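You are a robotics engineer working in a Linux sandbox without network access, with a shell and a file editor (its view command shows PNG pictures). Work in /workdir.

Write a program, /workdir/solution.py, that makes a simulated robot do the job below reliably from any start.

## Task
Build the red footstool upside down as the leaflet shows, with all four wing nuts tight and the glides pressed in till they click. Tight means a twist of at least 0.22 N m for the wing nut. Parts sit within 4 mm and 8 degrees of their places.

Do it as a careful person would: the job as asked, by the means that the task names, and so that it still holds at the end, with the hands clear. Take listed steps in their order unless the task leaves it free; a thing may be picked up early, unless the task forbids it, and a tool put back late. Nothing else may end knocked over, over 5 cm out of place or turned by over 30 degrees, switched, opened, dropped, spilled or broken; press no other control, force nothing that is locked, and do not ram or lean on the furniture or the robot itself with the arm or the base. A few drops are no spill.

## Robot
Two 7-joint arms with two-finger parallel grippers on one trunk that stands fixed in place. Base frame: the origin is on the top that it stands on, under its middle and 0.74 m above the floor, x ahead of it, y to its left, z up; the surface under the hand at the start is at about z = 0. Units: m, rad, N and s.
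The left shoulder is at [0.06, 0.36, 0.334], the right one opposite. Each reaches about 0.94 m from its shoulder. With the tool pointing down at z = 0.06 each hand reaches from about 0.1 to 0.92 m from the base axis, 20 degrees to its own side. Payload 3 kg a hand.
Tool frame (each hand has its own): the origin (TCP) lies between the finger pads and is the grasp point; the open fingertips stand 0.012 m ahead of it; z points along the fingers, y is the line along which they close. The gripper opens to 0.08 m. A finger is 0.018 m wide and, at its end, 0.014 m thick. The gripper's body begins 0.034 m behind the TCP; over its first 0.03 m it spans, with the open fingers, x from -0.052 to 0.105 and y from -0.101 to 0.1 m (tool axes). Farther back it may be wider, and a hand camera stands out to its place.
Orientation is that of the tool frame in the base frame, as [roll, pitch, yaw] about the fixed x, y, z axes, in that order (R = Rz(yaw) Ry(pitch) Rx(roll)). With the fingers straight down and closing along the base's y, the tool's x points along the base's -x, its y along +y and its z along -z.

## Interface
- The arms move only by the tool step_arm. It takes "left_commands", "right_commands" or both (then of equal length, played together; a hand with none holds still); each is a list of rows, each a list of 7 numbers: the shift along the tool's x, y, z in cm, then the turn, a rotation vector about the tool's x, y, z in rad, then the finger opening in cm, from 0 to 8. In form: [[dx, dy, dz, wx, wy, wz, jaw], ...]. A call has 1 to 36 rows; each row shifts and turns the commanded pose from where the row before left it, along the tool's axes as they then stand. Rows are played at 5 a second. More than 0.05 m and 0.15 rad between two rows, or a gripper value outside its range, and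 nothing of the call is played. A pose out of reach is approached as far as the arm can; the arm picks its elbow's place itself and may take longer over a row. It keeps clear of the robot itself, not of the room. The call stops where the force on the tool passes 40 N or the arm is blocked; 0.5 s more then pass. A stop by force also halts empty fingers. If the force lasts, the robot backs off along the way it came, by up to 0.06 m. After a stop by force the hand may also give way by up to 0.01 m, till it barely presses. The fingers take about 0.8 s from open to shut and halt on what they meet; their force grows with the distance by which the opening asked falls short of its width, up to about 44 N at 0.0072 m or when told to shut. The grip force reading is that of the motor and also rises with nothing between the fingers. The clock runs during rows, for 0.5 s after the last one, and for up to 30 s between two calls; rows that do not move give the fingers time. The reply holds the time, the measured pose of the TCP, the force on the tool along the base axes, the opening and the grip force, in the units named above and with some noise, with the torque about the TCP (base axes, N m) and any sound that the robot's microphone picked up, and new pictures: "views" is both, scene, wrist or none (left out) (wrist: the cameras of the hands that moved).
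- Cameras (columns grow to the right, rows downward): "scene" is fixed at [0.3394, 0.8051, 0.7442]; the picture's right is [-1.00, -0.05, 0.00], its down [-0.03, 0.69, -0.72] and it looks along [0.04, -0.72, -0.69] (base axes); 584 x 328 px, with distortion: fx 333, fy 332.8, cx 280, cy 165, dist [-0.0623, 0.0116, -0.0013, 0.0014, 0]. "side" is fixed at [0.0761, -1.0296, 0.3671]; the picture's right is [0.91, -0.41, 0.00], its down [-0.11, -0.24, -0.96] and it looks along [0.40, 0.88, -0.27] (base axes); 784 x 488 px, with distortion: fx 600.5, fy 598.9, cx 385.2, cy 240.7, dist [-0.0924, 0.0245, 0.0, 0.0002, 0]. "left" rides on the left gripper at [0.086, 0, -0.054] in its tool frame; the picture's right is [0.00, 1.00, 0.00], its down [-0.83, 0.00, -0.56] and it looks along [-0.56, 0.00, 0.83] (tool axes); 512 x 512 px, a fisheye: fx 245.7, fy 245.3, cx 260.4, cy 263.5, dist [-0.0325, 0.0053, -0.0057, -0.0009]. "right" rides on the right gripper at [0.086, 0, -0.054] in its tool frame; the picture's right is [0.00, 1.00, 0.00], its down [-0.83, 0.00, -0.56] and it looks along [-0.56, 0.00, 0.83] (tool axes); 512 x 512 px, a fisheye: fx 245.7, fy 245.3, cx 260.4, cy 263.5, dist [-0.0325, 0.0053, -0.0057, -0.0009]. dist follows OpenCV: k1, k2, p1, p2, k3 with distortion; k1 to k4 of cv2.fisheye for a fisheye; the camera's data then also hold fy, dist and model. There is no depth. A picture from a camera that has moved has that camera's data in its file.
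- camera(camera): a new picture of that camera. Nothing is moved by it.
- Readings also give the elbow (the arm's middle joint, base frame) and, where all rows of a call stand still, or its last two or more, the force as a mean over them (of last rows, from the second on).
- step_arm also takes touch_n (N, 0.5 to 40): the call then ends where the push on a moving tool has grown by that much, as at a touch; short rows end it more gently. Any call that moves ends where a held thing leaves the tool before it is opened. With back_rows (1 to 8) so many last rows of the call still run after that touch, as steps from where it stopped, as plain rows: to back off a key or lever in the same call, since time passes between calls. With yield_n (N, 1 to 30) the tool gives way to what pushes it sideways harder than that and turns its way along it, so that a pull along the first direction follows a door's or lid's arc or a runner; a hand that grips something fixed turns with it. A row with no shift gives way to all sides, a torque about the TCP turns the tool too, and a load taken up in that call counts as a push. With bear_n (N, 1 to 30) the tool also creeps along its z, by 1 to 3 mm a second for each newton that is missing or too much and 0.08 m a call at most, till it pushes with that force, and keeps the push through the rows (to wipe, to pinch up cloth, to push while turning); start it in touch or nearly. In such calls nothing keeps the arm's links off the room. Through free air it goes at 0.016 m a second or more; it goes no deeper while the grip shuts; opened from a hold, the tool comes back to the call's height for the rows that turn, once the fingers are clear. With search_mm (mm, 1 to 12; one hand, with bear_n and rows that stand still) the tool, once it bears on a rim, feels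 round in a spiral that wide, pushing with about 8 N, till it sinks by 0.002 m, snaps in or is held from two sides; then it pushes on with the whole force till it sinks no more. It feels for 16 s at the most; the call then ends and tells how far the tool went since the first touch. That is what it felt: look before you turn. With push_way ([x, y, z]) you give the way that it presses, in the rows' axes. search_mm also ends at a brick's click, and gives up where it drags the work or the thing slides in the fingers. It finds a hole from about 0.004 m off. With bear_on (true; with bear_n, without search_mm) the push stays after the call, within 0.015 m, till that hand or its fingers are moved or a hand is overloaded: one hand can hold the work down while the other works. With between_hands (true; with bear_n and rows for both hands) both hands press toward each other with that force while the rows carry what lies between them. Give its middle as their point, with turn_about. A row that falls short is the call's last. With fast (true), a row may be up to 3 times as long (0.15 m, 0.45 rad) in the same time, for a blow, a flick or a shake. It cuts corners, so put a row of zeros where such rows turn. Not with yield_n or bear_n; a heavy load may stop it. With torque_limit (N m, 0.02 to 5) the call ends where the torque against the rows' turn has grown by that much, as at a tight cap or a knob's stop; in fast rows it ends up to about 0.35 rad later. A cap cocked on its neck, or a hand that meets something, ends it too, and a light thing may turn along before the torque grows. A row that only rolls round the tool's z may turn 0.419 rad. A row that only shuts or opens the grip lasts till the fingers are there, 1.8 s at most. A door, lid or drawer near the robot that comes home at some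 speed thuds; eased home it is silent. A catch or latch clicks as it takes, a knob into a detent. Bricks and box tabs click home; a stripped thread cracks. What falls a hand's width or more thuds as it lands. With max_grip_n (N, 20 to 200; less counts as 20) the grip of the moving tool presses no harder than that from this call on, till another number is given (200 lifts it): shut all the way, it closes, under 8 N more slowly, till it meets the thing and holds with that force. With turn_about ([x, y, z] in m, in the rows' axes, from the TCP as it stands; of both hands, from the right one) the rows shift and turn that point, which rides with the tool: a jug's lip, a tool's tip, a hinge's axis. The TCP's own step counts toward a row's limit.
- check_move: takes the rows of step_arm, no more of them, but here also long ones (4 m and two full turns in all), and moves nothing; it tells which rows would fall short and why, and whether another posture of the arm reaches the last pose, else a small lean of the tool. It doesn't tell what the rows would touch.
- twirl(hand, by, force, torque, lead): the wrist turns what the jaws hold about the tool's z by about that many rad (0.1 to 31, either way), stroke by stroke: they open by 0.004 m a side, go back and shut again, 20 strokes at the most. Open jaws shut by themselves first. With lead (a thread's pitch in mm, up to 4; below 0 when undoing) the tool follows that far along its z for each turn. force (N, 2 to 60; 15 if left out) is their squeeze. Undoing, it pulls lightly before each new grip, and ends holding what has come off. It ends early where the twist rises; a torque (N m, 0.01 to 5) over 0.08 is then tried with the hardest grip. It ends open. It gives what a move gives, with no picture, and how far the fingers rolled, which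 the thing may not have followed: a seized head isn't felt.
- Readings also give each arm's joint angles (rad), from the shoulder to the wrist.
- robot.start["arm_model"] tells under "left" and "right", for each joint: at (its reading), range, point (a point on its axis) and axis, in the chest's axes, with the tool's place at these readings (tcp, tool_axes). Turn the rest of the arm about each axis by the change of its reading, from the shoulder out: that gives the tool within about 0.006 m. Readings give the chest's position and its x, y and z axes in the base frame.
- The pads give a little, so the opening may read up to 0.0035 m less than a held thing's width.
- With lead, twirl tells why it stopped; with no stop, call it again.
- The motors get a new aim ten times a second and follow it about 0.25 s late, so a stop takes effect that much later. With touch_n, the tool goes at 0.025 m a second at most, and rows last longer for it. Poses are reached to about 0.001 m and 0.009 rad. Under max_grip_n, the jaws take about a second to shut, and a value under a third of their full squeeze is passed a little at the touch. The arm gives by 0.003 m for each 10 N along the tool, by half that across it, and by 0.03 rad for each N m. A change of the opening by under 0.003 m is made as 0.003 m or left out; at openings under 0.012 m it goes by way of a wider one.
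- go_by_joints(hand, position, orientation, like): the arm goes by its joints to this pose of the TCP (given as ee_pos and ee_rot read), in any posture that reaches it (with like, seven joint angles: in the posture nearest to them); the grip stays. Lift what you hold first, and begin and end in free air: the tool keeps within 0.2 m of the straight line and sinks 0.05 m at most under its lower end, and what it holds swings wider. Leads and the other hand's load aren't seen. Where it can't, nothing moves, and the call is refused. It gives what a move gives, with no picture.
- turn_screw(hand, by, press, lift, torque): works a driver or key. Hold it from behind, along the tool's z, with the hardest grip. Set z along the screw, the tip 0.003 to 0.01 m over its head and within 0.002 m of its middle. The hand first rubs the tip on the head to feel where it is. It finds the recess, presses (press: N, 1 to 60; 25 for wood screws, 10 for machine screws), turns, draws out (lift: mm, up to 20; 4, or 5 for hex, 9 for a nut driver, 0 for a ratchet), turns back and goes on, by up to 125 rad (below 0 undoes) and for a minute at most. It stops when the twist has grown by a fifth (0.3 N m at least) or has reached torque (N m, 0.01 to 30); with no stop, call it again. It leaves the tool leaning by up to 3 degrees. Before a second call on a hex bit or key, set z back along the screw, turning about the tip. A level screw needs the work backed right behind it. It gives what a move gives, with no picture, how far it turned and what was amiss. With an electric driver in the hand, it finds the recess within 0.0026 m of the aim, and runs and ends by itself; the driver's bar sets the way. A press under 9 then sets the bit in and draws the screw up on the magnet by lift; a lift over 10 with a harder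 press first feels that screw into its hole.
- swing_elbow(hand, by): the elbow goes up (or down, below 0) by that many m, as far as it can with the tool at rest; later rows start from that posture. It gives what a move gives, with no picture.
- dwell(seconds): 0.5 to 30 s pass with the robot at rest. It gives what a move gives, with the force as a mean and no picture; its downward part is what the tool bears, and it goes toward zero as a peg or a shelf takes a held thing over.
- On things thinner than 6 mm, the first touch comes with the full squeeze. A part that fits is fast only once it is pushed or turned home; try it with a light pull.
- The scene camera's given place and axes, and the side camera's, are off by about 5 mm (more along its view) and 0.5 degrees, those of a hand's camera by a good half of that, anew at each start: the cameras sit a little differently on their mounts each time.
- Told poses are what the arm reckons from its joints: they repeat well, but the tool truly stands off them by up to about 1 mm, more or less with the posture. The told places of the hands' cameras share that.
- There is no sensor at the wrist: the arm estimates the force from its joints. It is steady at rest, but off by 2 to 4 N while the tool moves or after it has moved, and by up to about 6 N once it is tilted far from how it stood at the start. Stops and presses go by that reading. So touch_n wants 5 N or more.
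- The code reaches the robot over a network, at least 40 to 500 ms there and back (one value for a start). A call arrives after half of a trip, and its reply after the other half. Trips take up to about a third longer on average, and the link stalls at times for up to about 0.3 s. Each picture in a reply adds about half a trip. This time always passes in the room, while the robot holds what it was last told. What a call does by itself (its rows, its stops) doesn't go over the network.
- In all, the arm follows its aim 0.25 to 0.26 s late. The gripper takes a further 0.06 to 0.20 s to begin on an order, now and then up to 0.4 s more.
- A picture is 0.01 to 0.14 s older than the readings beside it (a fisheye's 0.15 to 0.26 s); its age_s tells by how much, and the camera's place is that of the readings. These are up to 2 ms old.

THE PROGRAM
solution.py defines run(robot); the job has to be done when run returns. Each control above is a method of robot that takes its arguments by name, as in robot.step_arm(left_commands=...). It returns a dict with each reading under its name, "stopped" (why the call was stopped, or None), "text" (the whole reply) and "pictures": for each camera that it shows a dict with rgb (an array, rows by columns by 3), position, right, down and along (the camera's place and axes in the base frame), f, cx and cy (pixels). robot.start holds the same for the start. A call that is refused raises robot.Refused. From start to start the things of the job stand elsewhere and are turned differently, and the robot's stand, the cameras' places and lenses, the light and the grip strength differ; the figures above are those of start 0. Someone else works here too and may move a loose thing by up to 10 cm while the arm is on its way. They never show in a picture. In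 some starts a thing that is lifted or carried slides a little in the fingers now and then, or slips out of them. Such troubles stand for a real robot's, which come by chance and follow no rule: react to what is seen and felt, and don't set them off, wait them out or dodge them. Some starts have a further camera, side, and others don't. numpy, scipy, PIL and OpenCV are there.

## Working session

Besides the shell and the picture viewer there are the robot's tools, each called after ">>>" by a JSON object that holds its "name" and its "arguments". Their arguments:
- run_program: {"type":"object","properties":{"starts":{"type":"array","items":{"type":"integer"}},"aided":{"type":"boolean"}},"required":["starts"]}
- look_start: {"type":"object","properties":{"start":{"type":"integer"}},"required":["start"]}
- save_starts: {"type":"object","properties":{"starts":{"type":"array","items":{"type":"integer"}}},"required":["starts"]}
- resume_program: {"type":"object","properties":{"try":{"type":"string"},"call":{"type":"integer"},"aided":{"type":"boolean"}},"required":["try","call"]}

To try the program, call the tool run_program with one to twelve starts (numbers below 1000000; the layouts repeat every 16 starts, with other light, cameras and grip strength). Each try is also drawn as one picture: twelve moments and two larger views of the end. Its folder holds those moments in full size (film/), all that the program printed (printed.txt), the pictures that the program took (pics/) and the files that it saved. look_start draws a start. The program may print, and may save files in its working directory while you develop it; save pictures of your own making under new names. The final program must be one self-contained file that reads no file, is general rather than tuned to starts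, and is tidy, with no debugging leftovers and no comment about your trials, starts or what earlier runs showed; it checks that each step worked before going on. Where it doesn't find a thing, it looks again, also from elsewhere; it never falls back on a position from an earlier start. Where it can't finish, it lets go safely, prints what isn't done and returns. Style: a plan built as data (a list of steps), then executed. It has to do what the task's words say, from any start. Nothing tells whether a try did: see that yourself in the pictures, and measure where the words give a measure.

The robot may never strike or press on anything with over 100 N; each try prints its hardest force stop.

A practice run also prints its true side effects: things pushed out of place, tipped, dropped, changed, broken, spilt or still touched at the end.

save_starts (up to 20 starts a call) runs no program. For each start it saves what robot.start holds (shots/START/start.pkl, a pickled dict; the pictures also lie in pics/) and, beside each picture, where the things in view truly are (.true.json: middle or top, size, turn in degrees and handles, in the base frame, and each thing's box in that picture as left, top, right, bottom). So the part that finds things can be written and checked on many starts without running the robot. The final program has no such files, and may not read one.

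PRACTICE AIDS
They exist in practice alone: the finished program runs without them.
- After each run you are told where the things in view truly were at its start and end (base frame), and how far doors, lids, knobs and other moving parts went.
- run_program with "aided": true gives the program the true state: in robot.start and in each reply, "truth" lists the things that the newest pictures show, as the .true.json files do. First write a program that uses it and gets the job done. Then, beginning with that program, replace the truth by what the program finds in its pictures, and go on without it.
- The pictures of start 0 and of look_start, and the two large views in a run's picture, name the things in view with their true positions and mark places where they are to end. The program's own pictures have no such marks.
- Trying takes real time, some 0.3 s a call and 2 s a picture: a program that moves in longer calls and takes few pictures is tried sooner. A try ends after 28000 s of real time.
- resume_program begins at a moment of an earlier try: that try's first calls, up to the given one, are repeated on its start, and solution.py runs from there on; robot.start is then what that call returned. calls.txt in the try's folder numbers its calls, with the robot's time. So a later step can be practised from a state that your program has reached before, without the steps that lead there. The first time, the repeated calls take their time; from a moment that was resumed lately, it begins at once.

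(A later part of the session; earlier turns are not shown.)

```bash
cd /workdir && cat src/60_plan.py src/70_shop.py src/75_seats.py
```

```text
# ---------------------------------------------------------------- grasps, and the choice of a way to move a part

class Grasp(NamedTuple):
    T: np.ndarray   # the tool's pose in the part's frame
    width: float
    cost: float = 0.0


TIPS = np.array([(-9, 0, 12), (9, 0, 12), (-9, 0, -8), (9, 0, -8)]) * MM


def grasps(rest, width, points, depths=(0,), yaws=(0, 180), steepest=70, floors=(1, 3), cost=0.0):
    """Grasps at points (x, z in mm) of a part that rests in this pose, raised to keep the fingertips over a floor."""
    out = []
    for (x, z), depth, yaw, pitch in itertools.product(points, depths, yaws, range(-steepest, steepest + 1, 10)):
        T = hand_down(apply(rest, (x * MM, 0, z * MM)), yaw * DEG, pitch * DEG) @ at(z=-depth)
        lifts = list(dict.fromkeys(max(0, floor - apply(T, TIPS)[:, 2].min() / MM) for floor in floors))
        out += [Grasp(inv(rest) @ raised(T, lift * MM), width * MM, cost + depth / 30 + abs(lift - lifts[0]) / 10) for lift in lifts]
    return out


def along(z, *xs):
    return [(x, z) for x in sorted({s * x for x in xs for s in (-1, 1)})]


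def rail_grasps(rail, xs, end):
    upright, *flat, inverted = RESTS[rail]
    return grasps(upright, RAIL, along(41, *xs), (0, 5, 10), cost=0.3) + grasps(upright, RAIL, along(30, *xs[:2])) \
        + grasps(inverted, RAIL, along(8, 0, 35)) \
        + [g for rest in flat for g in grasps(rest, RAIL_TOP, along(RAIL_TOP / 2, xs[0], end))]


def cleat_grasps(cleat, end):
    upright, *on_edge = RESTS[cleat]
    return grasps(upright, CLEAT, along(6, 0, 12, 20, 26, 32, end)) \
        + [g for rest in on_edge for g in grasps(rest, CLEAT_TOP, along(6, 0, end), (6,))]


GRASPS = {
    LEG: grasps(UPRIGHT, BEAD, [(0, 152)], (0, 4), ROUND, 90) + grasps(UPRIGHT, BEAD, [(0, 169)], (0, 5), ROUND, 90, cost=0.5)
    + grasps(UPRIGHT, 27, [(0, 100)], (0, 4), ROUND, 90, cost=0.1),
    LONG_RAIL: rail_grasps(LONG_RAIL, (0, 15, 22, 28, 35), 70),
    NOTCHED_RAIL: rail_grasps(NOTCHED_RAIL, (30, 40), 40) + [  # and those with which the camera passes over a leg
        Grasp(turned(Z, half) @ hand_down((-x * MM, 0, z * MM), 0, pitch * DEG), RAIL * MM, (z - 47) / 5) for half in (0, np.pi)
        for x, z, pitch in ((45, 47, 20), (45, 49, 20), (43, 49, 17), (41, 51, 15), (41, 53, 15), (36, 54, 10))],
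    LONG_CLEAT: cleat_grasps(LONG_CLEAT, 95),
    SHORT_CLEAT: cleat_grasps(SHORT_CLEAT, 65),
    NUT: grasps(UPRIGHT, 13.5, [(0, 7)]) + grasps(UPRIGHT, 13.5, [(0, 7)], yaws=(-20, 20, 160, 200), cost=0.4)
    + [g for rest in RESTS[NUT] for g in grasps(rest, WINGS, [(0, 15)], yaws=(90, 270), cost=0.8)],
    GLIDE: grasps(UPRIGHT, CAP, [(0, 16)], (0, 4), steepest=90, floors=(12, 9))
    + grasps(RESTS[GLIDE][-1], CAP, [(0, 16)]) + grasps(RESTS[GLIDE][-1], STEM, [(0, 5)], floors=(11,), cost=0.3),
}
HOVER = 0.065  # a part is looked at from this far above its grasp
REGRASP = 2.5  # what it costs to set a part down on the way


@dataclass(eq=False)
class Site:
    """A pose where a part is taken or left, the height from which the hand comes, and how far the part falls by itself."""
    T: np.ndarray
    high: float = HOVER
    drop: float = 0.0
    cost: float = 0.0
    body: Body = None
    seat: object = None


class Stop(NamedTuple):
    """A site, and the posture above it from which a hand with a certain grasp comes down by high."""
    site: Site
    posture: np.ndarray
    high: float


class Move(NamedTuple):
    cost: float
    arm: Arm
    grasp: Grasp
    start: Stop
    goal: Stop


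class Access:
    """What it costs each hand to come to each of some sites with each grasp: guessed at first, worked out on demand."""

    def __init__(self, planner, sites, spare):
        self.planner, self.sites, self.spare, self.stops = planner, sites, spare, {}
        self.cost = np.stack([planner.guess(raised(site.T, site.drop)) + site.cost for site in sites], -1)
        self.open = np.ones(self.cost.shape, np.float32)

    def work_out(self, a, g, s):
        planner, site, grasp = self.planner, self.sites[s], self.planner.grasps[g]
        arm, part = planner.arms[a], apply(raised(site.T, site.drop), planner.shape.cloud)
        T, opening = raised(site.T, site.drop) @ grasp.T, grasp.width + self.spare
        high = site.high - site.drop + max(0, part[:, 2].max() - T[2, 3] - 0.01)
        hand, but = hand_solids(opening), [site.body] if site.body else planner.bodies
        key = T[:3].round(4).tobytes(), round(high, 3), opening, site.body
        if key not in planner.shafts:
            heights = np.arange(0.017 * (grasp is planner.present), high, 0.017)
            clear = all(hand.nearest(apply(inv(raised(T, h)), part)) > 0.001 for h in heights)
            planner.shafts[key] = planner.rooms[arm].shaft(T, high, hand_solids(opening, grasp.width), but) if clear else np.inf
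        if planner.shafts[key] == np.inf:
            self.cost[:, g, s] = np.inf
            return 1
        if (arm, key) not in planner.postures:
            planner.postures[arm, key] = planner.rooms[arm].posture(T, high, hand, arm.q)
        cost, posture = planner.postures[arm, key]
        self.cost[a, g, s] += cost + planner.shafts[key]
        self.open[a, g, s], self.stops[a, g, s] = 0, Stop(site, posture, high)
        return 5


class Planner:
    """Finds the hands and grasps that bring one of some like parts to a goal, if need be by setting it down in between."""

    def __init__(self, rooms, active, bodies, mishaps):
        self.rooms, self.arms, self.active, self.bodies, self.mishaps = rooms, list(rooms), active, bodies, mishaps
        self.shape, self.shafts, self.postures = bodies[0].shape, {}, {}
        self.present = Grasp(inv(active.in_hand), active.width + 0.001)
        self.grasps = GRASPS[self.shape] + [self.present] * bool(active.held)
        self.tools, widths, self.costs = map(np.array, zip(*self.grasps))
        corners = {width: hand_solids(width + SPARE).corners for width in set(widths)}
        self.corners = np.float32(apply(self.tools, np.array([corners[width] for width in widths])))
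        self.levers = self.shape.cloud.mean(0) - self.tools[:, :3, 3]
        self.first = Access(self, [Site(T, cost=0.3 * (1 - b.score), body=b) for b in bodies for T in twins(b)], SPARE)
        self.first.cost += [[[0.3 * (arm is not active)]] for arm in self.arms]
        if active.held:
            held = self.arms.index(active), len(self.grasps) - 1, 0
            self.first.cost[:] = np.inf
            self.first.cost[held], self.first.open[held], self.first.stops[held] = 0, 0, None

    def guess(self, T):
        """What each grasp of a part in this pose is likely to cost each hand."""
        tools = T @ self.tools
        tilt = np.arccos(-tools[:, 2, 2].clip(-1, 1))
        cost = 0.6 * tilt + 0.4 * tilt ** 2 + 0.15 * (tools[:, 2, 0] < -0.4) + 3 * np.abs(tools[:, 2, 1]) + 8 * norm(self.levers @ T[:2, :3].T)
        for mishap in self.mishaps:
            cost += np.exp(-(norm(tools[:, :3, 3] - mishap[:3, 3]) / 0.015) ** 2 - ((tools - mishap)[:, :3, :3] ** 2).sum((1, 2)) / 0.3)
        fine = (tilt < 1.7) & (np.abs(tools[:, 2, 1]) < 0.6)
        fine[fine] = (self.corners[fine] @ np.float32(T[2, :3])).min(1) + T[2, 3] > 0.0003
        spans = np.array([norm(tools[:, :2, 3] - 0.2 * tools[:, :2, 2] - arm.chain.shoulder[:2]) for arm in self.arms])
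        return np.float32(np.where(fine & (spans < 0.84), cost + np.abs(spans - 0.5) + 12 * (0.34 - spans).clip(0), np.inf))

    def cheapest(self, moves, doubt):
        """The cheapest chain of moves as far as is known, with doubt added for each end that is only guessed."""
        reach, trail = 0.0, []
        for take, leave in moves:
            taken = take.cost + doubt * take.open + reach
            left = ((taken.min(2) + np.float32(self.costs))[..., None] + leave.cost + doubt * leave.open).reshape(-1, len(leave.sites))
            reach = left.min(0)
            trail.append((take, leave, taken, left))
        s, ends = reach.argmin(), []
        for take, leave, taken, left in trail[::-1]:
            a, g = np.unravel_index(left[:, s].argmin(), taken.shape[:2])
            ends = [(take, (a, g, taken[a, g].argmin())), (leave, (a, g, s))] + ends
            s = ends[0][1][2]
        return reach.min() + REGRASP * (len(moves) - 1), ends

    def route(self, moves, limit=np.inf):
        """The first move of a good chain, given as pairs of accesses for taking and leaving, or None."""
        effort = 0
        while effort < 4000:
            cost, ends = self.cheapest(moves, 0.35 + effort / 400)
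            guessed = [(access, index) for access, index in ends[-1:] + ends[:-1] if access.open[index]]
            if cost - len(guessed) * effort / 400 >= limit:
                return None
            if not guessed:
                (take, start), (leave, goal) = ends[:2]
                return Move(cost, self.arms[start[0]], self.grasps[start[1]], take.stops[start], leave.stops[goal])
            effort += guessed[0][0].work_out(*guessed[0][1])
        return None

    def best(self, goals, spots):
        """The first move towards one of the goals; spots gives the sites where the part may be set down."""
        last = Access(self, goals, LET_GO)
        move = self.route([(self.first, last)])
        sites = spots() if not move or move.cost > 2 * REGRASP + 1 else []
        if sites:
            down, up = Access(self, sites, LET_GO), Access(self, [Site(site.T) for site in sites], SPARE)
            move = self.route([(self.first, down), (up, last)], move.cost if move else np.inf) or move \
                or self.route([(self.first, down), (up, down), (up, last)])
        return move


# ---------------------------------------------------------------- the workplace: what is known of it, and looking at it

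STAND = Shape('stand', None, [rod(108, (0, 64), at(-3)), rod(80, (64, 90), at(-3)), box((-105, 73), 56, (88, 112)),
                              box(56, 56, (0, 900), at(-3, 0, 105) @ turned(Y, -0.25))], step=0.008)
UNSEEN = Shape('unseen', None, [box((-100, 860), 1700, (230, 232)), box((600, 860), 1100, (300, 302))], step=0.02)
NEXT_TABLE = Shape('next table', None, [box((-50, 800), 340, (60, 62)), box((540, 800), 270, (0, 280))], step=0.015)
SURVEY = [((0.60, 0.36, 0.36), 30, 25), ((0.45, 0.10, 0.34), -80, 20), ((0.22, 0.05, 0.36), -80, 34),
          ((0.44, 0.12, 0.34), 80, 10), ((0.35, 0.54, 0.34), 80, 30)]  # the left hand's place, yaw and pitch
LOOKOUTS = [np.array([x, y, 0]) for x in (0.14, 0.36, 0.56) for y in (-0.55, -0.28, 0, 0.28, 0.55)]
PARKED = np.array([1.05, -0.8, 0, 0.9, 0, 1.6, -0.5])
PARTS = [LEG, LONG_RAIL, LONG_CLEAT, SHORT_CLEAT, NOTCHED_RAIL, NUT, GLIDE]
SEEN = 0.5  # the score from which a thing counts as found


class Workplace:
    """The two arms and the things on the table."""

    def __init__(self, robot):
        self.arms, self.rng = [Arm(robot, hand) for hand in HANDS], np.random.default_rng(0)
        self.active, self.bodies, self.built = self.arms[0], [], {}
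        self.fixed = [Body(STAND, np.eye(4)), Body(UNSEEN, np.eye(4))]
        self.ends, self.hints = (-0.72, 0.72), []

    @property
    def top(self):
        return next(b for b in self.bodies if b.shape is TOP)

    @property
    def things(self):
        return self.bodies + self.fixed[:1]

    def loose(self, shape):
        return [b for b in self.bodies if b.shape is shape and b not in self.built.values()]

    def lacks(self, shape):
        return sum(b.shape is shape for b in self.bodies) < STOCK[shape]

    def lose(self, body):
        self.bodies.remove(body)
        self.hints.append(Body(body.shape, body.T, 1.0))

    def other(self, arm):
        return self.arms[1 - self.arms.index(arm)]

    def room(self, arm):
        """What the arm has to keep clear of while the other one is parked."""
        other = copy.copy(self.other(arm))
        other.q = PARKED
        return Room(arm, other, [b for b in self.bodies if b is not arm.held] + self.fixed)

    def follow_path(self, arm, q):
        for _ in range(6):
            room = Room(arm, self.other(arm), [b for b in self.bodies if b is not arm.held] + self.fixed)
            path = Passage(room, arm.q, q, arm.gripper, arm.load, self.rng).search() if np.abs(arm.q - q).max() > 0.01 else []
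            if path is None:
                break
            if all(arm.swing(station, room) for station in path) or np.less(gap(arm.T, arm.chain.frames(q)[7]), (0.003, 0.03)).all():
                return
        arm.barred.append(q)
        raise Trouble(f'the {arm.hand} arm finds no free path')

    def travel(self, arm, q):
        """Brings the arm to a posture, once the other one is parked."""
        if np.abs(self.other(arm).q - PARKED).max() > 0.3:
            self.follow_path(self.other(arm), PARKED)
        self.active = arm
        self.follow_path(arm, q)

    def look(self, arm):
        reply = arm.play([arm.aim] * 2, views='wrist')
        balls = [np.column_stack([a.chain.balls(a.chain.frames(a.q)), BALL_RADIUS])[:-3 if a is arm else None] for a in self.arms]
        balls += [BASE_BALLS + (*a.chain.shoulder[:2], 0, 0) for a in self.arms]
        balls.append(np.column_stack([apply(self.other(arm).T, HAND_BALLS[:, :3]), HAND_BALLS[:, 3]]))
        if arm.hand not in reply['pictures']:
            raise Trouble(f'the {arm.hand} camera gave no picture')
        return View(reply['pictures'][arm.hand], arm.lens, arm.T, arm.width, np.concatenate(balls))

    def look_from(self, arm, q):
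        self.travel(arm, q)
        return self.look(arm)

    def look_around(self, place, high=0.24):
        """Up to three views of a place from different sides, by the hand that suits it best."""
        choices = []
        for arm in [self.active] if self.active.held else self.arms:
            room, solids, stops = self.room(arm), arm.solids, []
            for yaw, (lean, rise) in itertools.product(ROUND, ((0.4, 0), (0.6, 0.08))):
                T = hand_down((*place[:2], high + rise), yaw * DEG) @ pose((lean * (high + rise + 0.054) - 0.086, 0, 0))
                cost, q = room.posture(T, 0, arm.gripper, arm.q) if room.around_tool(T, solids) > 0.02 else (np.inf, None)
                stops += [(cost + 4 * rise + 0.25 * np.abs(q - arm.q).max(), apply(T, (0.086, 0, 0)), q)] if cost < 3 else []
            chosen = [min(stops, key=lambda stop: stop[0])] if stops else []
            while chosen and len(chosen) < 3:
                chosen.append(min(stops, key=lambda s: s[0] - 20 * min(0.6 * high, *(norm(s[1] - c[1]) for c in chosen))))
            if chosen:
                spread = min(norm(a[1] - b[1]) for a, b in itertools.combinations(chosen, 2))
                choices.append((sum(c[0] for c in chosen) - 30 * min(spread, 0.6 * high) + (arm is not self.active), arm, chosen))
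        if not choices:
            raise Trouble('no hand reaches a place to look from')
        _, arm, chosen = min(choices, key=lambda choice: choice[0])
        order = min(itertools.permutations(q for _, _, q in chosen), key=lambda qs: np.abs(np.diff([arm.q, *qs], axis=0)).max(1).sum())
        return [self.look_from(arm, q) for q in order]

    def search(self, shapes, views, region, least=SEEN):
        self.hints += discover(shapes, views, self.bodies, self.fixed[:1], region, self.rng, least)
        self.hints = [hint for hint in self.hints if self.lacks(hint.shape)]

    def refit(self, body, views, *leeways):
        """Fits a known body anew, with a later leeway only where that matches clearly better; gives the fitted copy."""
        others = [b for b in self.things if b is not body]
        trials = [fit(Body(body.shape, body.T), views, others, free) for free in leeways]
        return max(enumerate(trials), key=lambda trial: trial[1].score - 0.08 * trial[0])[1]

    def shift_top(self, T):
        for body in self.built.values():
            body.T = T @ inv(self.top.T) @ body.T
        self.top.T = T

    def see_top(self, views):
        """Fits the top anew, and moves what is built on it along; tells whether it was seen."""
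        self.shift_top(pose((*self.top.T[:2, 3], 0), Z * yaw_of(self.top.T)))
        stool = [self.top, *self.built.values()]
        others = [b for b in self.things if b not in stool]
        rough = fit(Body(Assembly(stool), self.top.T), views, others, leeway((6, 6, 0.7), (0.2, 0.2, 2)))
        stayed, moved = (fit(Body(TOP, T), views, others + stool[1:], leeway((1, 1, 0.5), (0.2, 0.2, 0.3)), coarse=False)
                         for T in (self.top.T, rough.T))
        shifted = stayed.score < 0.7 and np.greater(gap(rough.T, self.top.T), (0.003, 0.02)).any()
        seen = moved if shifted or moved.score > stayed.score + 0.08 else stayed
        if max(seen.score, rough.score) > 0.4:
            self.shift_top(seen.T)
        return max(seen.score, rough.score) > 0.4

    def find_top(self, views):
        """Looks for the top anywhere on the table."""
        found = []
        discover([TOP], views, found, self.fixed[:1], ((0, -0.6, 0.05), (0.8, 0.6, 0.085)), self.rng, 0.2)
        if not found:
            raise Trouble('the top is not to be seen')
        return found[0]

    def review(self, place, high=0.24):
        """Looks around a place, checks the things that should be there, and searches it for those that are missing."""
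        views = self.look_around(place, high)
        if norm(place[:2] - self.top.T[:2, 3]) < 0.25 and not self.see_top(views) and not self.active.held:
            T = self.find_top(views).T
            self.shift_top(T @ turned(Z, np.pi * (T[:3, 0] @ self.top.T[:3, 0] < 0)))
            self.see_top(views)
        for body in [b for shape in PARTS + [PLATE, BAR] for b in self.loose(shape) if b is not self.active.held]:
            others = [b for b in self.things if b is not body]
            if norm(body.middle[:2] - place[:2]) < 0.2 and sum(v.shows(body.middle[None], others)[0] for v in views) > 1:
                seen = self.refit(body, views, ON_TABLE if on_table(body) else ANYHOW)
                body.T = seen.T
                if seen.score < SEEN - 0.1:
                    self.lose(body)
        self.hints = [hint for hint in self.hints if norm(hint.middle[:2] - place[:2]) > 0.06]
        self.search([PLATE, BAR] + PARTS, views, ((*(place[:2] - 0.3), 0), (*(place[:2] + 0.3), 0.26)))
        return views

    def find(self, shape, effort):
        """Looks for what is lacking of a shape at so many places at the most, the likeliest first."""
        last = max((h for h in self.hints if h.shape is shape), key=lambda h: h.score, default=self.top).middle
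        places = sorted(LOOKOUTS, key=lambda place: norm(place - last))
        for k in range(effort):
            hint = max((h for h in self.hints if h.shape is shape and h.score > 0.3), key=lambda h: h.score, default=None)
            if not self.lacks(shape):
                return
            if hint and k % 3 < 2:
                self.hints.remove(hint)
                self.review(hint.middle, 0.24 if k == 0 else 0.16)
            else:
                places.append(places.pop(0))
                self.review(places[-1])

    def survey(self):
        """Finds the things on the table, and how the cameras sit on the hands."""
        views = []
        for arm, side in zip(self.arms, (1, -1)):
            for (x, y, z), yaw, pitch in SURVEY:
                T = hand_down((x, y * side, z), yaw * side * DEG, pitch * DEG)
                views.append(self.look_from(arm, self.room(arm).posture(T, 0, arm.gripper, arm.q)[1]))
            balance(views[-len(SURVEY):])
        self.ends = table_ends(views)
        region = (-0.07, self.ends[0], 0), (0.8, self.ends[1], 0.2)
        self.bodies = [self.find_top(views)]
        calibrate(self.bodies, views, self.things, (6, 5, 4, 3, 2.5, 2, 1.5))
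        self.search([LEAFLET], views, ((0.4, self.ends[0], 0), (WALL, self.ends[1], 0.22)), 0.3)
        self.search([PLATE, LEG, LONG_RAIL, BAR, LONG_CLEAT, SHORT_CLEAT, NOTCHED_RAIL], views, region)
        calibrate([b for b in self.bodies if on_table(b) and b.shape is not LEAFLET], views, self.things, (2.5, 2, 1.5, 1.3))
        self.search([NUT, GLIDE], views, region)
        self.fixed[1:] = [Body(NEXT_TABLE, pose((0, y + 0.22 * np.sign(y), 0))) for y in self.ends]
        return views


# ---------------------------------------------------------------- where the parts go

@dataclass(eq=False)
class Seat:
    """A place in the stool: the part that it takes, and its pose on the top or on the part in the base seat."""
    shape: Shape
    T: np.ndarray
    high: float            # the part is lowered from this far above it,
    stages: tuple          # meets the stool at these heights,
    drops: tuple = (0.0,)  # and is let go at one of these
    turns: tuple = (0, 180)
    base: object = None


def seat_pose(x, y, z, yaw=0):
    return at(x, y, z) @ turned(Z, yaw * DEG)


LEG_FOOT, RAIL_FOOT, CLEAT_FOOT, CLEAT_RISE, CAUGHT = 55.0, 68.0, 104.0, 12.0, 4.0
ANY_TURN = tuple(range(0, 360, 12))
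LEG_SEATS = [Seat(LEG, seat_pose(i * SOCKET_X, j * SOCKET_Y, LEG_FOOT, yaw), 0.04, (0.013,), turns=(0,))
             for i, j, yaw in ((-1, -1, 0), (1, -1, 90), (1, 1, 180), (-1, 1, 270))]
LONG_RAIL_SEATS = [Seat(LONG_RAIL, seat_pose(0, s * SOCKET_Y, RAIL_FOOT), 0.18, (0.0495, 0.0395), (0.0, 0.025)) for s in (-1, 1)]
NOTCHED_RAIL_SEATS = [Seat(NOTCHED_RAIL, seat_pose(s * SOCKET_X, 0, RAIL_FOOT, 90), 0.18, (0.0495, 0.0395), (0.025, 0.032)) for s in (-1, 1)]
LONG_CLEAT_SEATS = [Seat(LONG_CLEAT, seat_pose(0, 0, CLEAT_FOOT), 0.14, (0.022, 0.0116))]
SHORT_CLEAT_SEATS = [Seat(SHORT_CLEAT, seat_pose(0, 0, CLEAT_FOOT + CLEAT_RISE, 90), 0.13, (0.022,))]
NUT_SEATS = [Seat(NUT, seat_pose(x, y, z - CAUGHT), 0.125, (CAUGHT * MM,), turns=ANY_TURN) for x, y, z in STUDS]
GLIDE_SEATS = [Seat(GLIDE, at(z=LEG_TOP - STEM_TOP), 0.035, (STEM_TOP * MM,), (0.004,), ANY_TURN, leg) for leg in LEG_SEATS]
```

```bash
cd /workdir && cat src/80_job.py src/90_plan.py
```

```text
# ---------------------------------------------------------------- taking parts and setting them in

HOPS = np.concatenate([np.zeros((2, 3)), ring(6)[[0, 3, 1, 4, 2, 5]] * 0.0013, ring(4) * 0.0025])
PADS = np.array([(x, 0, z) for x in (-7, 0, 7) for z in (-8, 0, 9)]) * MM
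LONG_PARTS = (LONG_RAIL, NOTCHED_RAIL, LONG_CLEAT, SHORT_CLEAT)
STANDS = {shape: [UPRIGHT] + [resting(shape, Y, angle) for angle in angles] for shape, angles in (
    (LEG, ()), (LONG_RAIL, (90, -90)), (NOTCHED_RAIL, (90, -90)), (LONG_CLEAT, ()), (SHORT_CLEAT, ()), (NUT, ()), (GLIDE, (50, 90)))}


class Builder(Workplace):
    """Moves parts from the table into the stool."""

    def __init__(self, robot):
        super().__init__(robot)
        self.mishaps, self.clicked, self.upset = [], set(), False

    def target(self, seat):
        return (self.built[seat.base] if seat.base else self.top).T @ seat.T

    def sits(self, body, seat):
        T = inv(self.target(seat)) @ twins(body)[0]
        return any(np.less(gap(T, turned(Z, a * DEG)), (0.004, 0.2)).all() for a in seat.turns)

    def spots(self, shape):
        """Sites where a part may be set down to be taken anew: on free stretches of the table, a nut also on a leg."""
        xs, ys = np.arange(0.16, 0.62, 0.02), np.arange(self.ends[0] + 0.14, self.ends[1] - 0.14, 0.02)
        places = np.stack(np.meshgrid(xs, ys, [0]), -1).reshape(-1, 3)
        clouds = [apply(b.T, b.shape.cloud) for b in self.things if b is not self.active.held]
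        tree = cKDTree(np.concatenate(clouds + [ring(60) * 0.13 + arm.chain.shoulder for arm in self.arms])[:, :2])
        near_base = np.min([norm((places - arm.chain.shoulder)[:, :2]) for arm in self.arms], 0) < 0.2
        worth, sites = tree.query(places[:, :2])[0].clip(max=0.15) - 0.08 * np.abs(places[:, 1]) - near_base, []
        for _ in range(5):
            place = places[worth.argmax()]
            worth[norm(places - place) < 0.15] = -2
            for rest, yaw in itertools.product(STANDS[shape], ROUND):
                T = pose(place, Z * yaw * DEG) @ pose(apply(rest, shape.middle) * (-1, -1, 0)) @ rest
                if tree.query(apply(T, shape.cloud[::9])[:, :2])[0].min() > 0.015:
                    sites += [Site(T, drop=drop, cost=drop / 0.012 + 0.6 * (rest is not UPRIGHT))
                              for drop in ((0, 0.006, 0.012, 0.018) if shape is GLIDE else (0, 0.003))]
        if shape is NUT:
            sites += [Site(self.built[seat].T @ seat_pose(0, 0, LEG_TOP, yaw), cost=0.4) for seat in LEG_SEATS for yaw in ROUND]
        return sites

    def planner(self, bodies):
        return Planner({arm: self.room(arm) for arm in self.arms}, self.active, bodies, self.mishaps)

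    def choose(self, seats):
        """The next move towards one of the seats; parts that lie awkwardly go first, while there is most room."""
        shape = seats[0].shape
        goals = [Site(self.target(seat) @ turned(Z, a * DEG), seat.high, drop, 10 * drop, seat=seat)
                 for seat in seats for a in seat.turns for drop in seat.drops]
        bodies = [self.active.held] if self.active.held else self.loose(shape)
        misplaced = [b for b in bodies if any(overlap(b, Body(shape, goal.T)) > 0.05 for goal in goals)]
        awkward = [b for b in bodies if twins(b)[0][2, 2] < 0.9]
        for group in [misplaced] if misplaced else [awkward, [b for b in bodies if b not in awkward]]:
            move = group and self.planner(group).best(goals, lambda: self.spots(shape))
            if move:
                return move
        raise Trouble(f"no {shape.name} {'can be brought to its place' if bodies else 'is to be seen'}")

    def see(self, body, views):
        """Fits a loose part anew, which has to be about where it was."""
        free = ON_TABLE if on_table(body) else leeway(1.5, 1.5)
        seen = self.refit(body, views, free, 3 * free)
        if seen.score < 0.3:
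            self.lose(body)
            raise Trouble(f'the {body.shape.name} is not where it was')
        if body.shape is LEG:
            turn_to_slots(seen, views, [b for b in self.things if b is not body], bias=0.5)
        body.T, body.score = seen.T, seen.score

    def see_held(self, arm, view, carried=True):
        """Measures how the part sits in the fingers; once it has been carried, it may have slid and swung far."""
        wide = leeway((4, 0.4, 4), (0.7, 5, 1.5), arm.T)
        best = self.refit(arm.held, [view], leeway((1.5, 0.4, 1), (0.7, 1.5, 1.5), arm.T), wide)
        best.score += 0.1
        down, others = unit(-arm.T[2, :3] * (1, 0, 1)), [b for b in self.things if b is not arm.held]
        for slide, swing in itertools.product((0, 0.011, 0.022), (0, -0.27, 0.27) if carried else (0,)):
            in_hand = turned(Y, swing) @ pose(down * slide) @ arm.in_hand
            if carried and best.score < 0.85 and arm.held.shape.solids.distance(apply(inv(in_hand), PADS)).min() < 0:
                best = max(best, fit(Body(best.shape, arm.T @ in_hand), [view], others, wide), key=lambda b: b.score)
        if best.score > 0.25:
            arm.held.T, arm.in_hand = best.T, inv(arm.T) @ best.T

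    def take(self, move):
        """Takes a part and lifts it; tells False, with nothing done, where it stands too far from where it was thought to."""
        arm, grasp, site = move.arm, move.grasp, move.start.site
        body, site.body.T = site.body, site.T
        arm.fingers(grasp.width + SPARE)
        self.travel(arm, move.start.posture)
        for high in (0.03, 0):
            self.see(body, [self.look(arm)])
            if np.greater(gap(body.T @ grasp.T, site.T @ grasp.T), (0.006, 0.15)).any():
                arm.rise()
                return False
            arm.feel(raised(body.T @ grasp.T, high))
        arm.fingers(0)
        if arm.empty or not 0.6 * grasp.width < arm.width < grasp.width + 0.004:
            raise Trouble(f'the fingers missed the {body.shape.name}')
        arm.held, arm.in_hand = body, inv(grasp.T)
        arm.rise()
        self.see_held(arm, self.look(arm))
        return True

    def leave(self, arm, T):
        """Lets go of the held part, withdraws, and looks whether it stays in this pose."""
        body = arm.held
        arm.let_go()
        body.T = T
        arm.rise()
        return body, self.look(arm)

    def set_down(self, move):
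        arm, site = move.arm, move.goal.site
        self.travel(arm, move.goal.posture)
        self.see_held(arm, self.look(arm))
        goal = site.T @ inv(arm.in_hand)
        arm.feel(raised(goal, site.drop + 0.008))
        arm.move(raised(goal, site.drop or -0.002), 0.006, touch_n=6)
        body, view = self.leave(arm, site.T)
        self.see(body, [view])

    def put_aside(self):
        body = self.active.held
        move = self.planner([body]).best(self.spots(body.shape), list)
        if not move:
            raise Trouble(f'there is no room to set the {body.shape.name} down')
        self.set_down(move)

    def see_base(self, seat, view):
        """Fits anew what a seat belongs to."""
        seen = self.see_top([view])
        if seat.base:
            leg = self.refit(self.built[seat.base], [view], leeway((1.5, 1.5, 0.7), (0.7, 0.7, 1)))
            self.built[seat.base].T, seen = leg.T, leg.score > 0.4
        if not seen:
            raise Trouble('the stool is not where it was')

    def push_in(self, arm, goal, seat, drop):
        """Lowers the held part into its seat by feel; tells whether it went in."""
        for force in (8, 20):
            arm.move(raised(goal, drop or -0.002 - force / 3000), 0.008, touch_n=force)
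            high = arm.T[2, 3] - goal[2, 3]
            if seat.shape is NUT:
                arm.move(raised(arm.aim, 0.007), 0.005, touch_n=7)
                return arm.T[2, 3] - goal[2, 3] - high < 0.003 and abs(high) < 0.006
            if high < drop + 0.003 or high > seat.stages[-1] - 0.003:
                break
        return high < drop + 0.003

    def wiggle_in(self, arm, goal, seat, stage):
        """Circles a long part down past an edge, on which it would swing unfelt; tells whether both its ends are in."""
        circle = [pose(way * 0.002) @ raised(goal, stage + 0.0025 - k * 0.0002) for k, way in enumerate(np.tile(ring(6), (5, 1)))]
        arm.play(circle + [raised(goal, stage - h) for h in (0.004, 0.005, 0.006)], touch_n=14)
        self.see_held(arm, self.look(arm), carried=False)
        ends = apply(inv(self.target(seat)) @ twins(arm.held)[0], np.outer((-1, 1), X * seat.shape.cloud[:, 0].max()))
        return ends[:, 2].max() < stage - 0.0025

    def insert(self, move):
        """Brings the held part into a seat, unless what is seen on the way calls for another plan."""
        arm, site, seat = move.arm, move.goal.site, move.goal.site.seat
        turn, stages, hops = inv(self.target(seat)) @ site.T, list(seat.stages), list(HOPS)

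        def sight(carried):
            view = self.look(arm)
            self.see_held(arm, view, carried)
            self.see_base(seat, view)
            return aim()

        def aim():
            return pose(hops[0]) @ self.target(seat) @ turn @ inv(arm.in_hand)

        def astray(goal, leeway):
            return np.greater(gap(goal, site.T @ move.grasp.T), leeway).any()

        self.travel(arm, move.goal.posture)
        goal, clicks = sight(carried=True), arm.clicks
        if astray(goal, (0.005, 0.08)):
            return
        arm.reach(raised(goal, move.goal.high + site.drop))
        arm.feel(raised(goal, stages[0] + 0.008))
        goal = sight(carried=True)
        while stages:
            if astray(goal, (0.008, 0.15)):
                return arm.rise()
            arm.feel(raised(goal, stages[0] + 0.004))
            if self.wiggle_in(arm, goal, seat, stages[0]) if seat.shape in LONG_PARTS else self.push_in(arm, goal, seat, site.drop):
                goal, stages = aim(), stages[1:]
                continue
            arm.reach(raised(goal, stages[0] + 0.005), 0.03)
            if len(hops) == 1:
                arm.rise()
                self.mishaps.append(site.T @ move.grasp.T)
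                self.put_aside()
                raise Trouble(f'the {seat.shape.name} does not go in')
            hops.pop(0)
            goal = sight(carried=False)
        if seat.shape in LONG_PARTS:
            self.push_in(arm, goal, seat, site.drop)
        self.clicked |= {seat} if arm.clicks > clicks else set()
        body, view = self.leave(arm, self.target(seat) @ turn)
        self.see_base(seat, view)
        body.T = self.target(seat) @ turn
        seen = self.refit(body, [view], leeway((1, 1, 0.2 + site.drop / MM * (seat.shape is GLIDE)), (0.3, 0.3, 1.5)))
        if seen.score < 0.33:
            raise Trouble(f'the {seat.shape.name} is not to be seen in its place')
        body.T = seen.T

    def set_in(self, seats):
        """Fills one of the seats, and gives that seat once its part has been seen in it."""
        shape = seats[0].shape
        for attempt in range(10):
            if not self.active.held:
                for body, seat in itertools.product(self.loose(shape), seats):
                    if self.sits(body, seat):
                        self.built[seat] = body
                        return seat
                if self.lacks(shape) and not (attempt and self.loose(shape)):
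                    self.find(shape, 3 if self.loose(shape) else 8)
                    continue
            move = self.choose(seats)
            if move.arm.held or self.take(move):
                (self.insert if move.goal.site.seat else self.set_down)(move)
        raise Trouble(f'the {shape.name} does not get to its place')

    def lay_out(self, shapes):
        """Finds the top and the parts, and makes sure of the side on which each leg has its slots."""
        views = self.survey()
        for shape in PARTS:
            self.find(shape, 2)
        for leg in self.loose(LEG):
            if turn_to_slots(leg, views, self.things) < 0.6:
                turn_to_slots(leg, views + self.look_around(leg.middle), self.things)
        return shapes[0]

    def recover(self):
        """After trouble: frees the hand, withdraws it, and looks what has become of the things around it."""
        arm, self.upset = self.active, False
        place = arm.T[:3, 3]
        if arm.held and arm.empty:
            self.lose(arm.held)
            arm.held = None
        elif arm.width > arm.opening + 0.002 and not arm.held:
            arm.let_go()
        if arm.ceiling > place[2] + 0.01:
            self.mishaps.append(arm.aim)
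        arm.rise()
        if arm.held:
            self.see_held(arm, self.look(arm))
        if self.bodies:
            self.review(place)

    def stand_back(self, postures):
        """Sets down what a hand still holds, and parks both arms."""
        if self.active.held:
            self.put_aside()
        self.travel(self.active, postures[0])
        return postures[0]


# ---------------------------------------------------------------- the plan

class Step(NamedTuple):
    """Its action does the work at one of the targets that are left, checks it, and gives that target."""
    words: str
    action: object
    targets: list


PLAN = [
    Step('find the top and the parts', Fitter.lay_out, [TOP]),
    Step('set the legs into the sockets, slots inward', Fitter.set_in, LEG_SEATS),
    Step('slide the long rails into the slots', Fitter.set_in, LONG_RAIL_SEATS),
    Step('slide the notched rails into the slots, notch up', Fitter.set_in, NOTCHED_RAIL_SEATS),
    Step('lay the long cleat over its studs', Fitter.set_in, LONG_CLEAT_SEATS),
    Step('lay the short cleat over its studs', Fitter.set_in, SHORT_CLEAT_SEATS),
    Step('start the wing nuts on the studs', Fitter.set_in, NUT_SEATS),
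    Step('tighten the wing nuts', Fitter.tighten, NUT_SEATS),
    Step('set the glides into the legs', Fitter.set_in, GLIDE_SEATS),
    Step('press the glides till they click', Fitter.press, GLIDE_SEATS),
]
LAST_STEP = Step('take the hands clear', Fitter.stand_back, [PARKED])
PATIENCE = 8  # how much trouble one step may meet


def carry_out(shop, step):
    """Does a step, with a new start after each trouble; tells whether it is done."""
    left = list(step.targets)
    for _ in range(len(left) + PATIENCE):
        try:
            if shop.upset:
                shop.recover()
            done = step.action(shop, left)
            left = [target for target in left if target is not done]
        except Trouble as trouble:
            print(f'{step.words}: {trouble}')
            shop.upset = True
        if not left:
            return True
    return False


def run(robot):
    shop = Fitter(robot)
    undone = list(itertools.dropwhile(lambda step: carry_out(shop, step), PLAN))
    if not carry_out(shop, LAST_STEP):
        undone.append(LAST_STEP)
    print('Not done: ' + '; '.join(step.words for step in undone) if undone else 'The footstool is built.')
```

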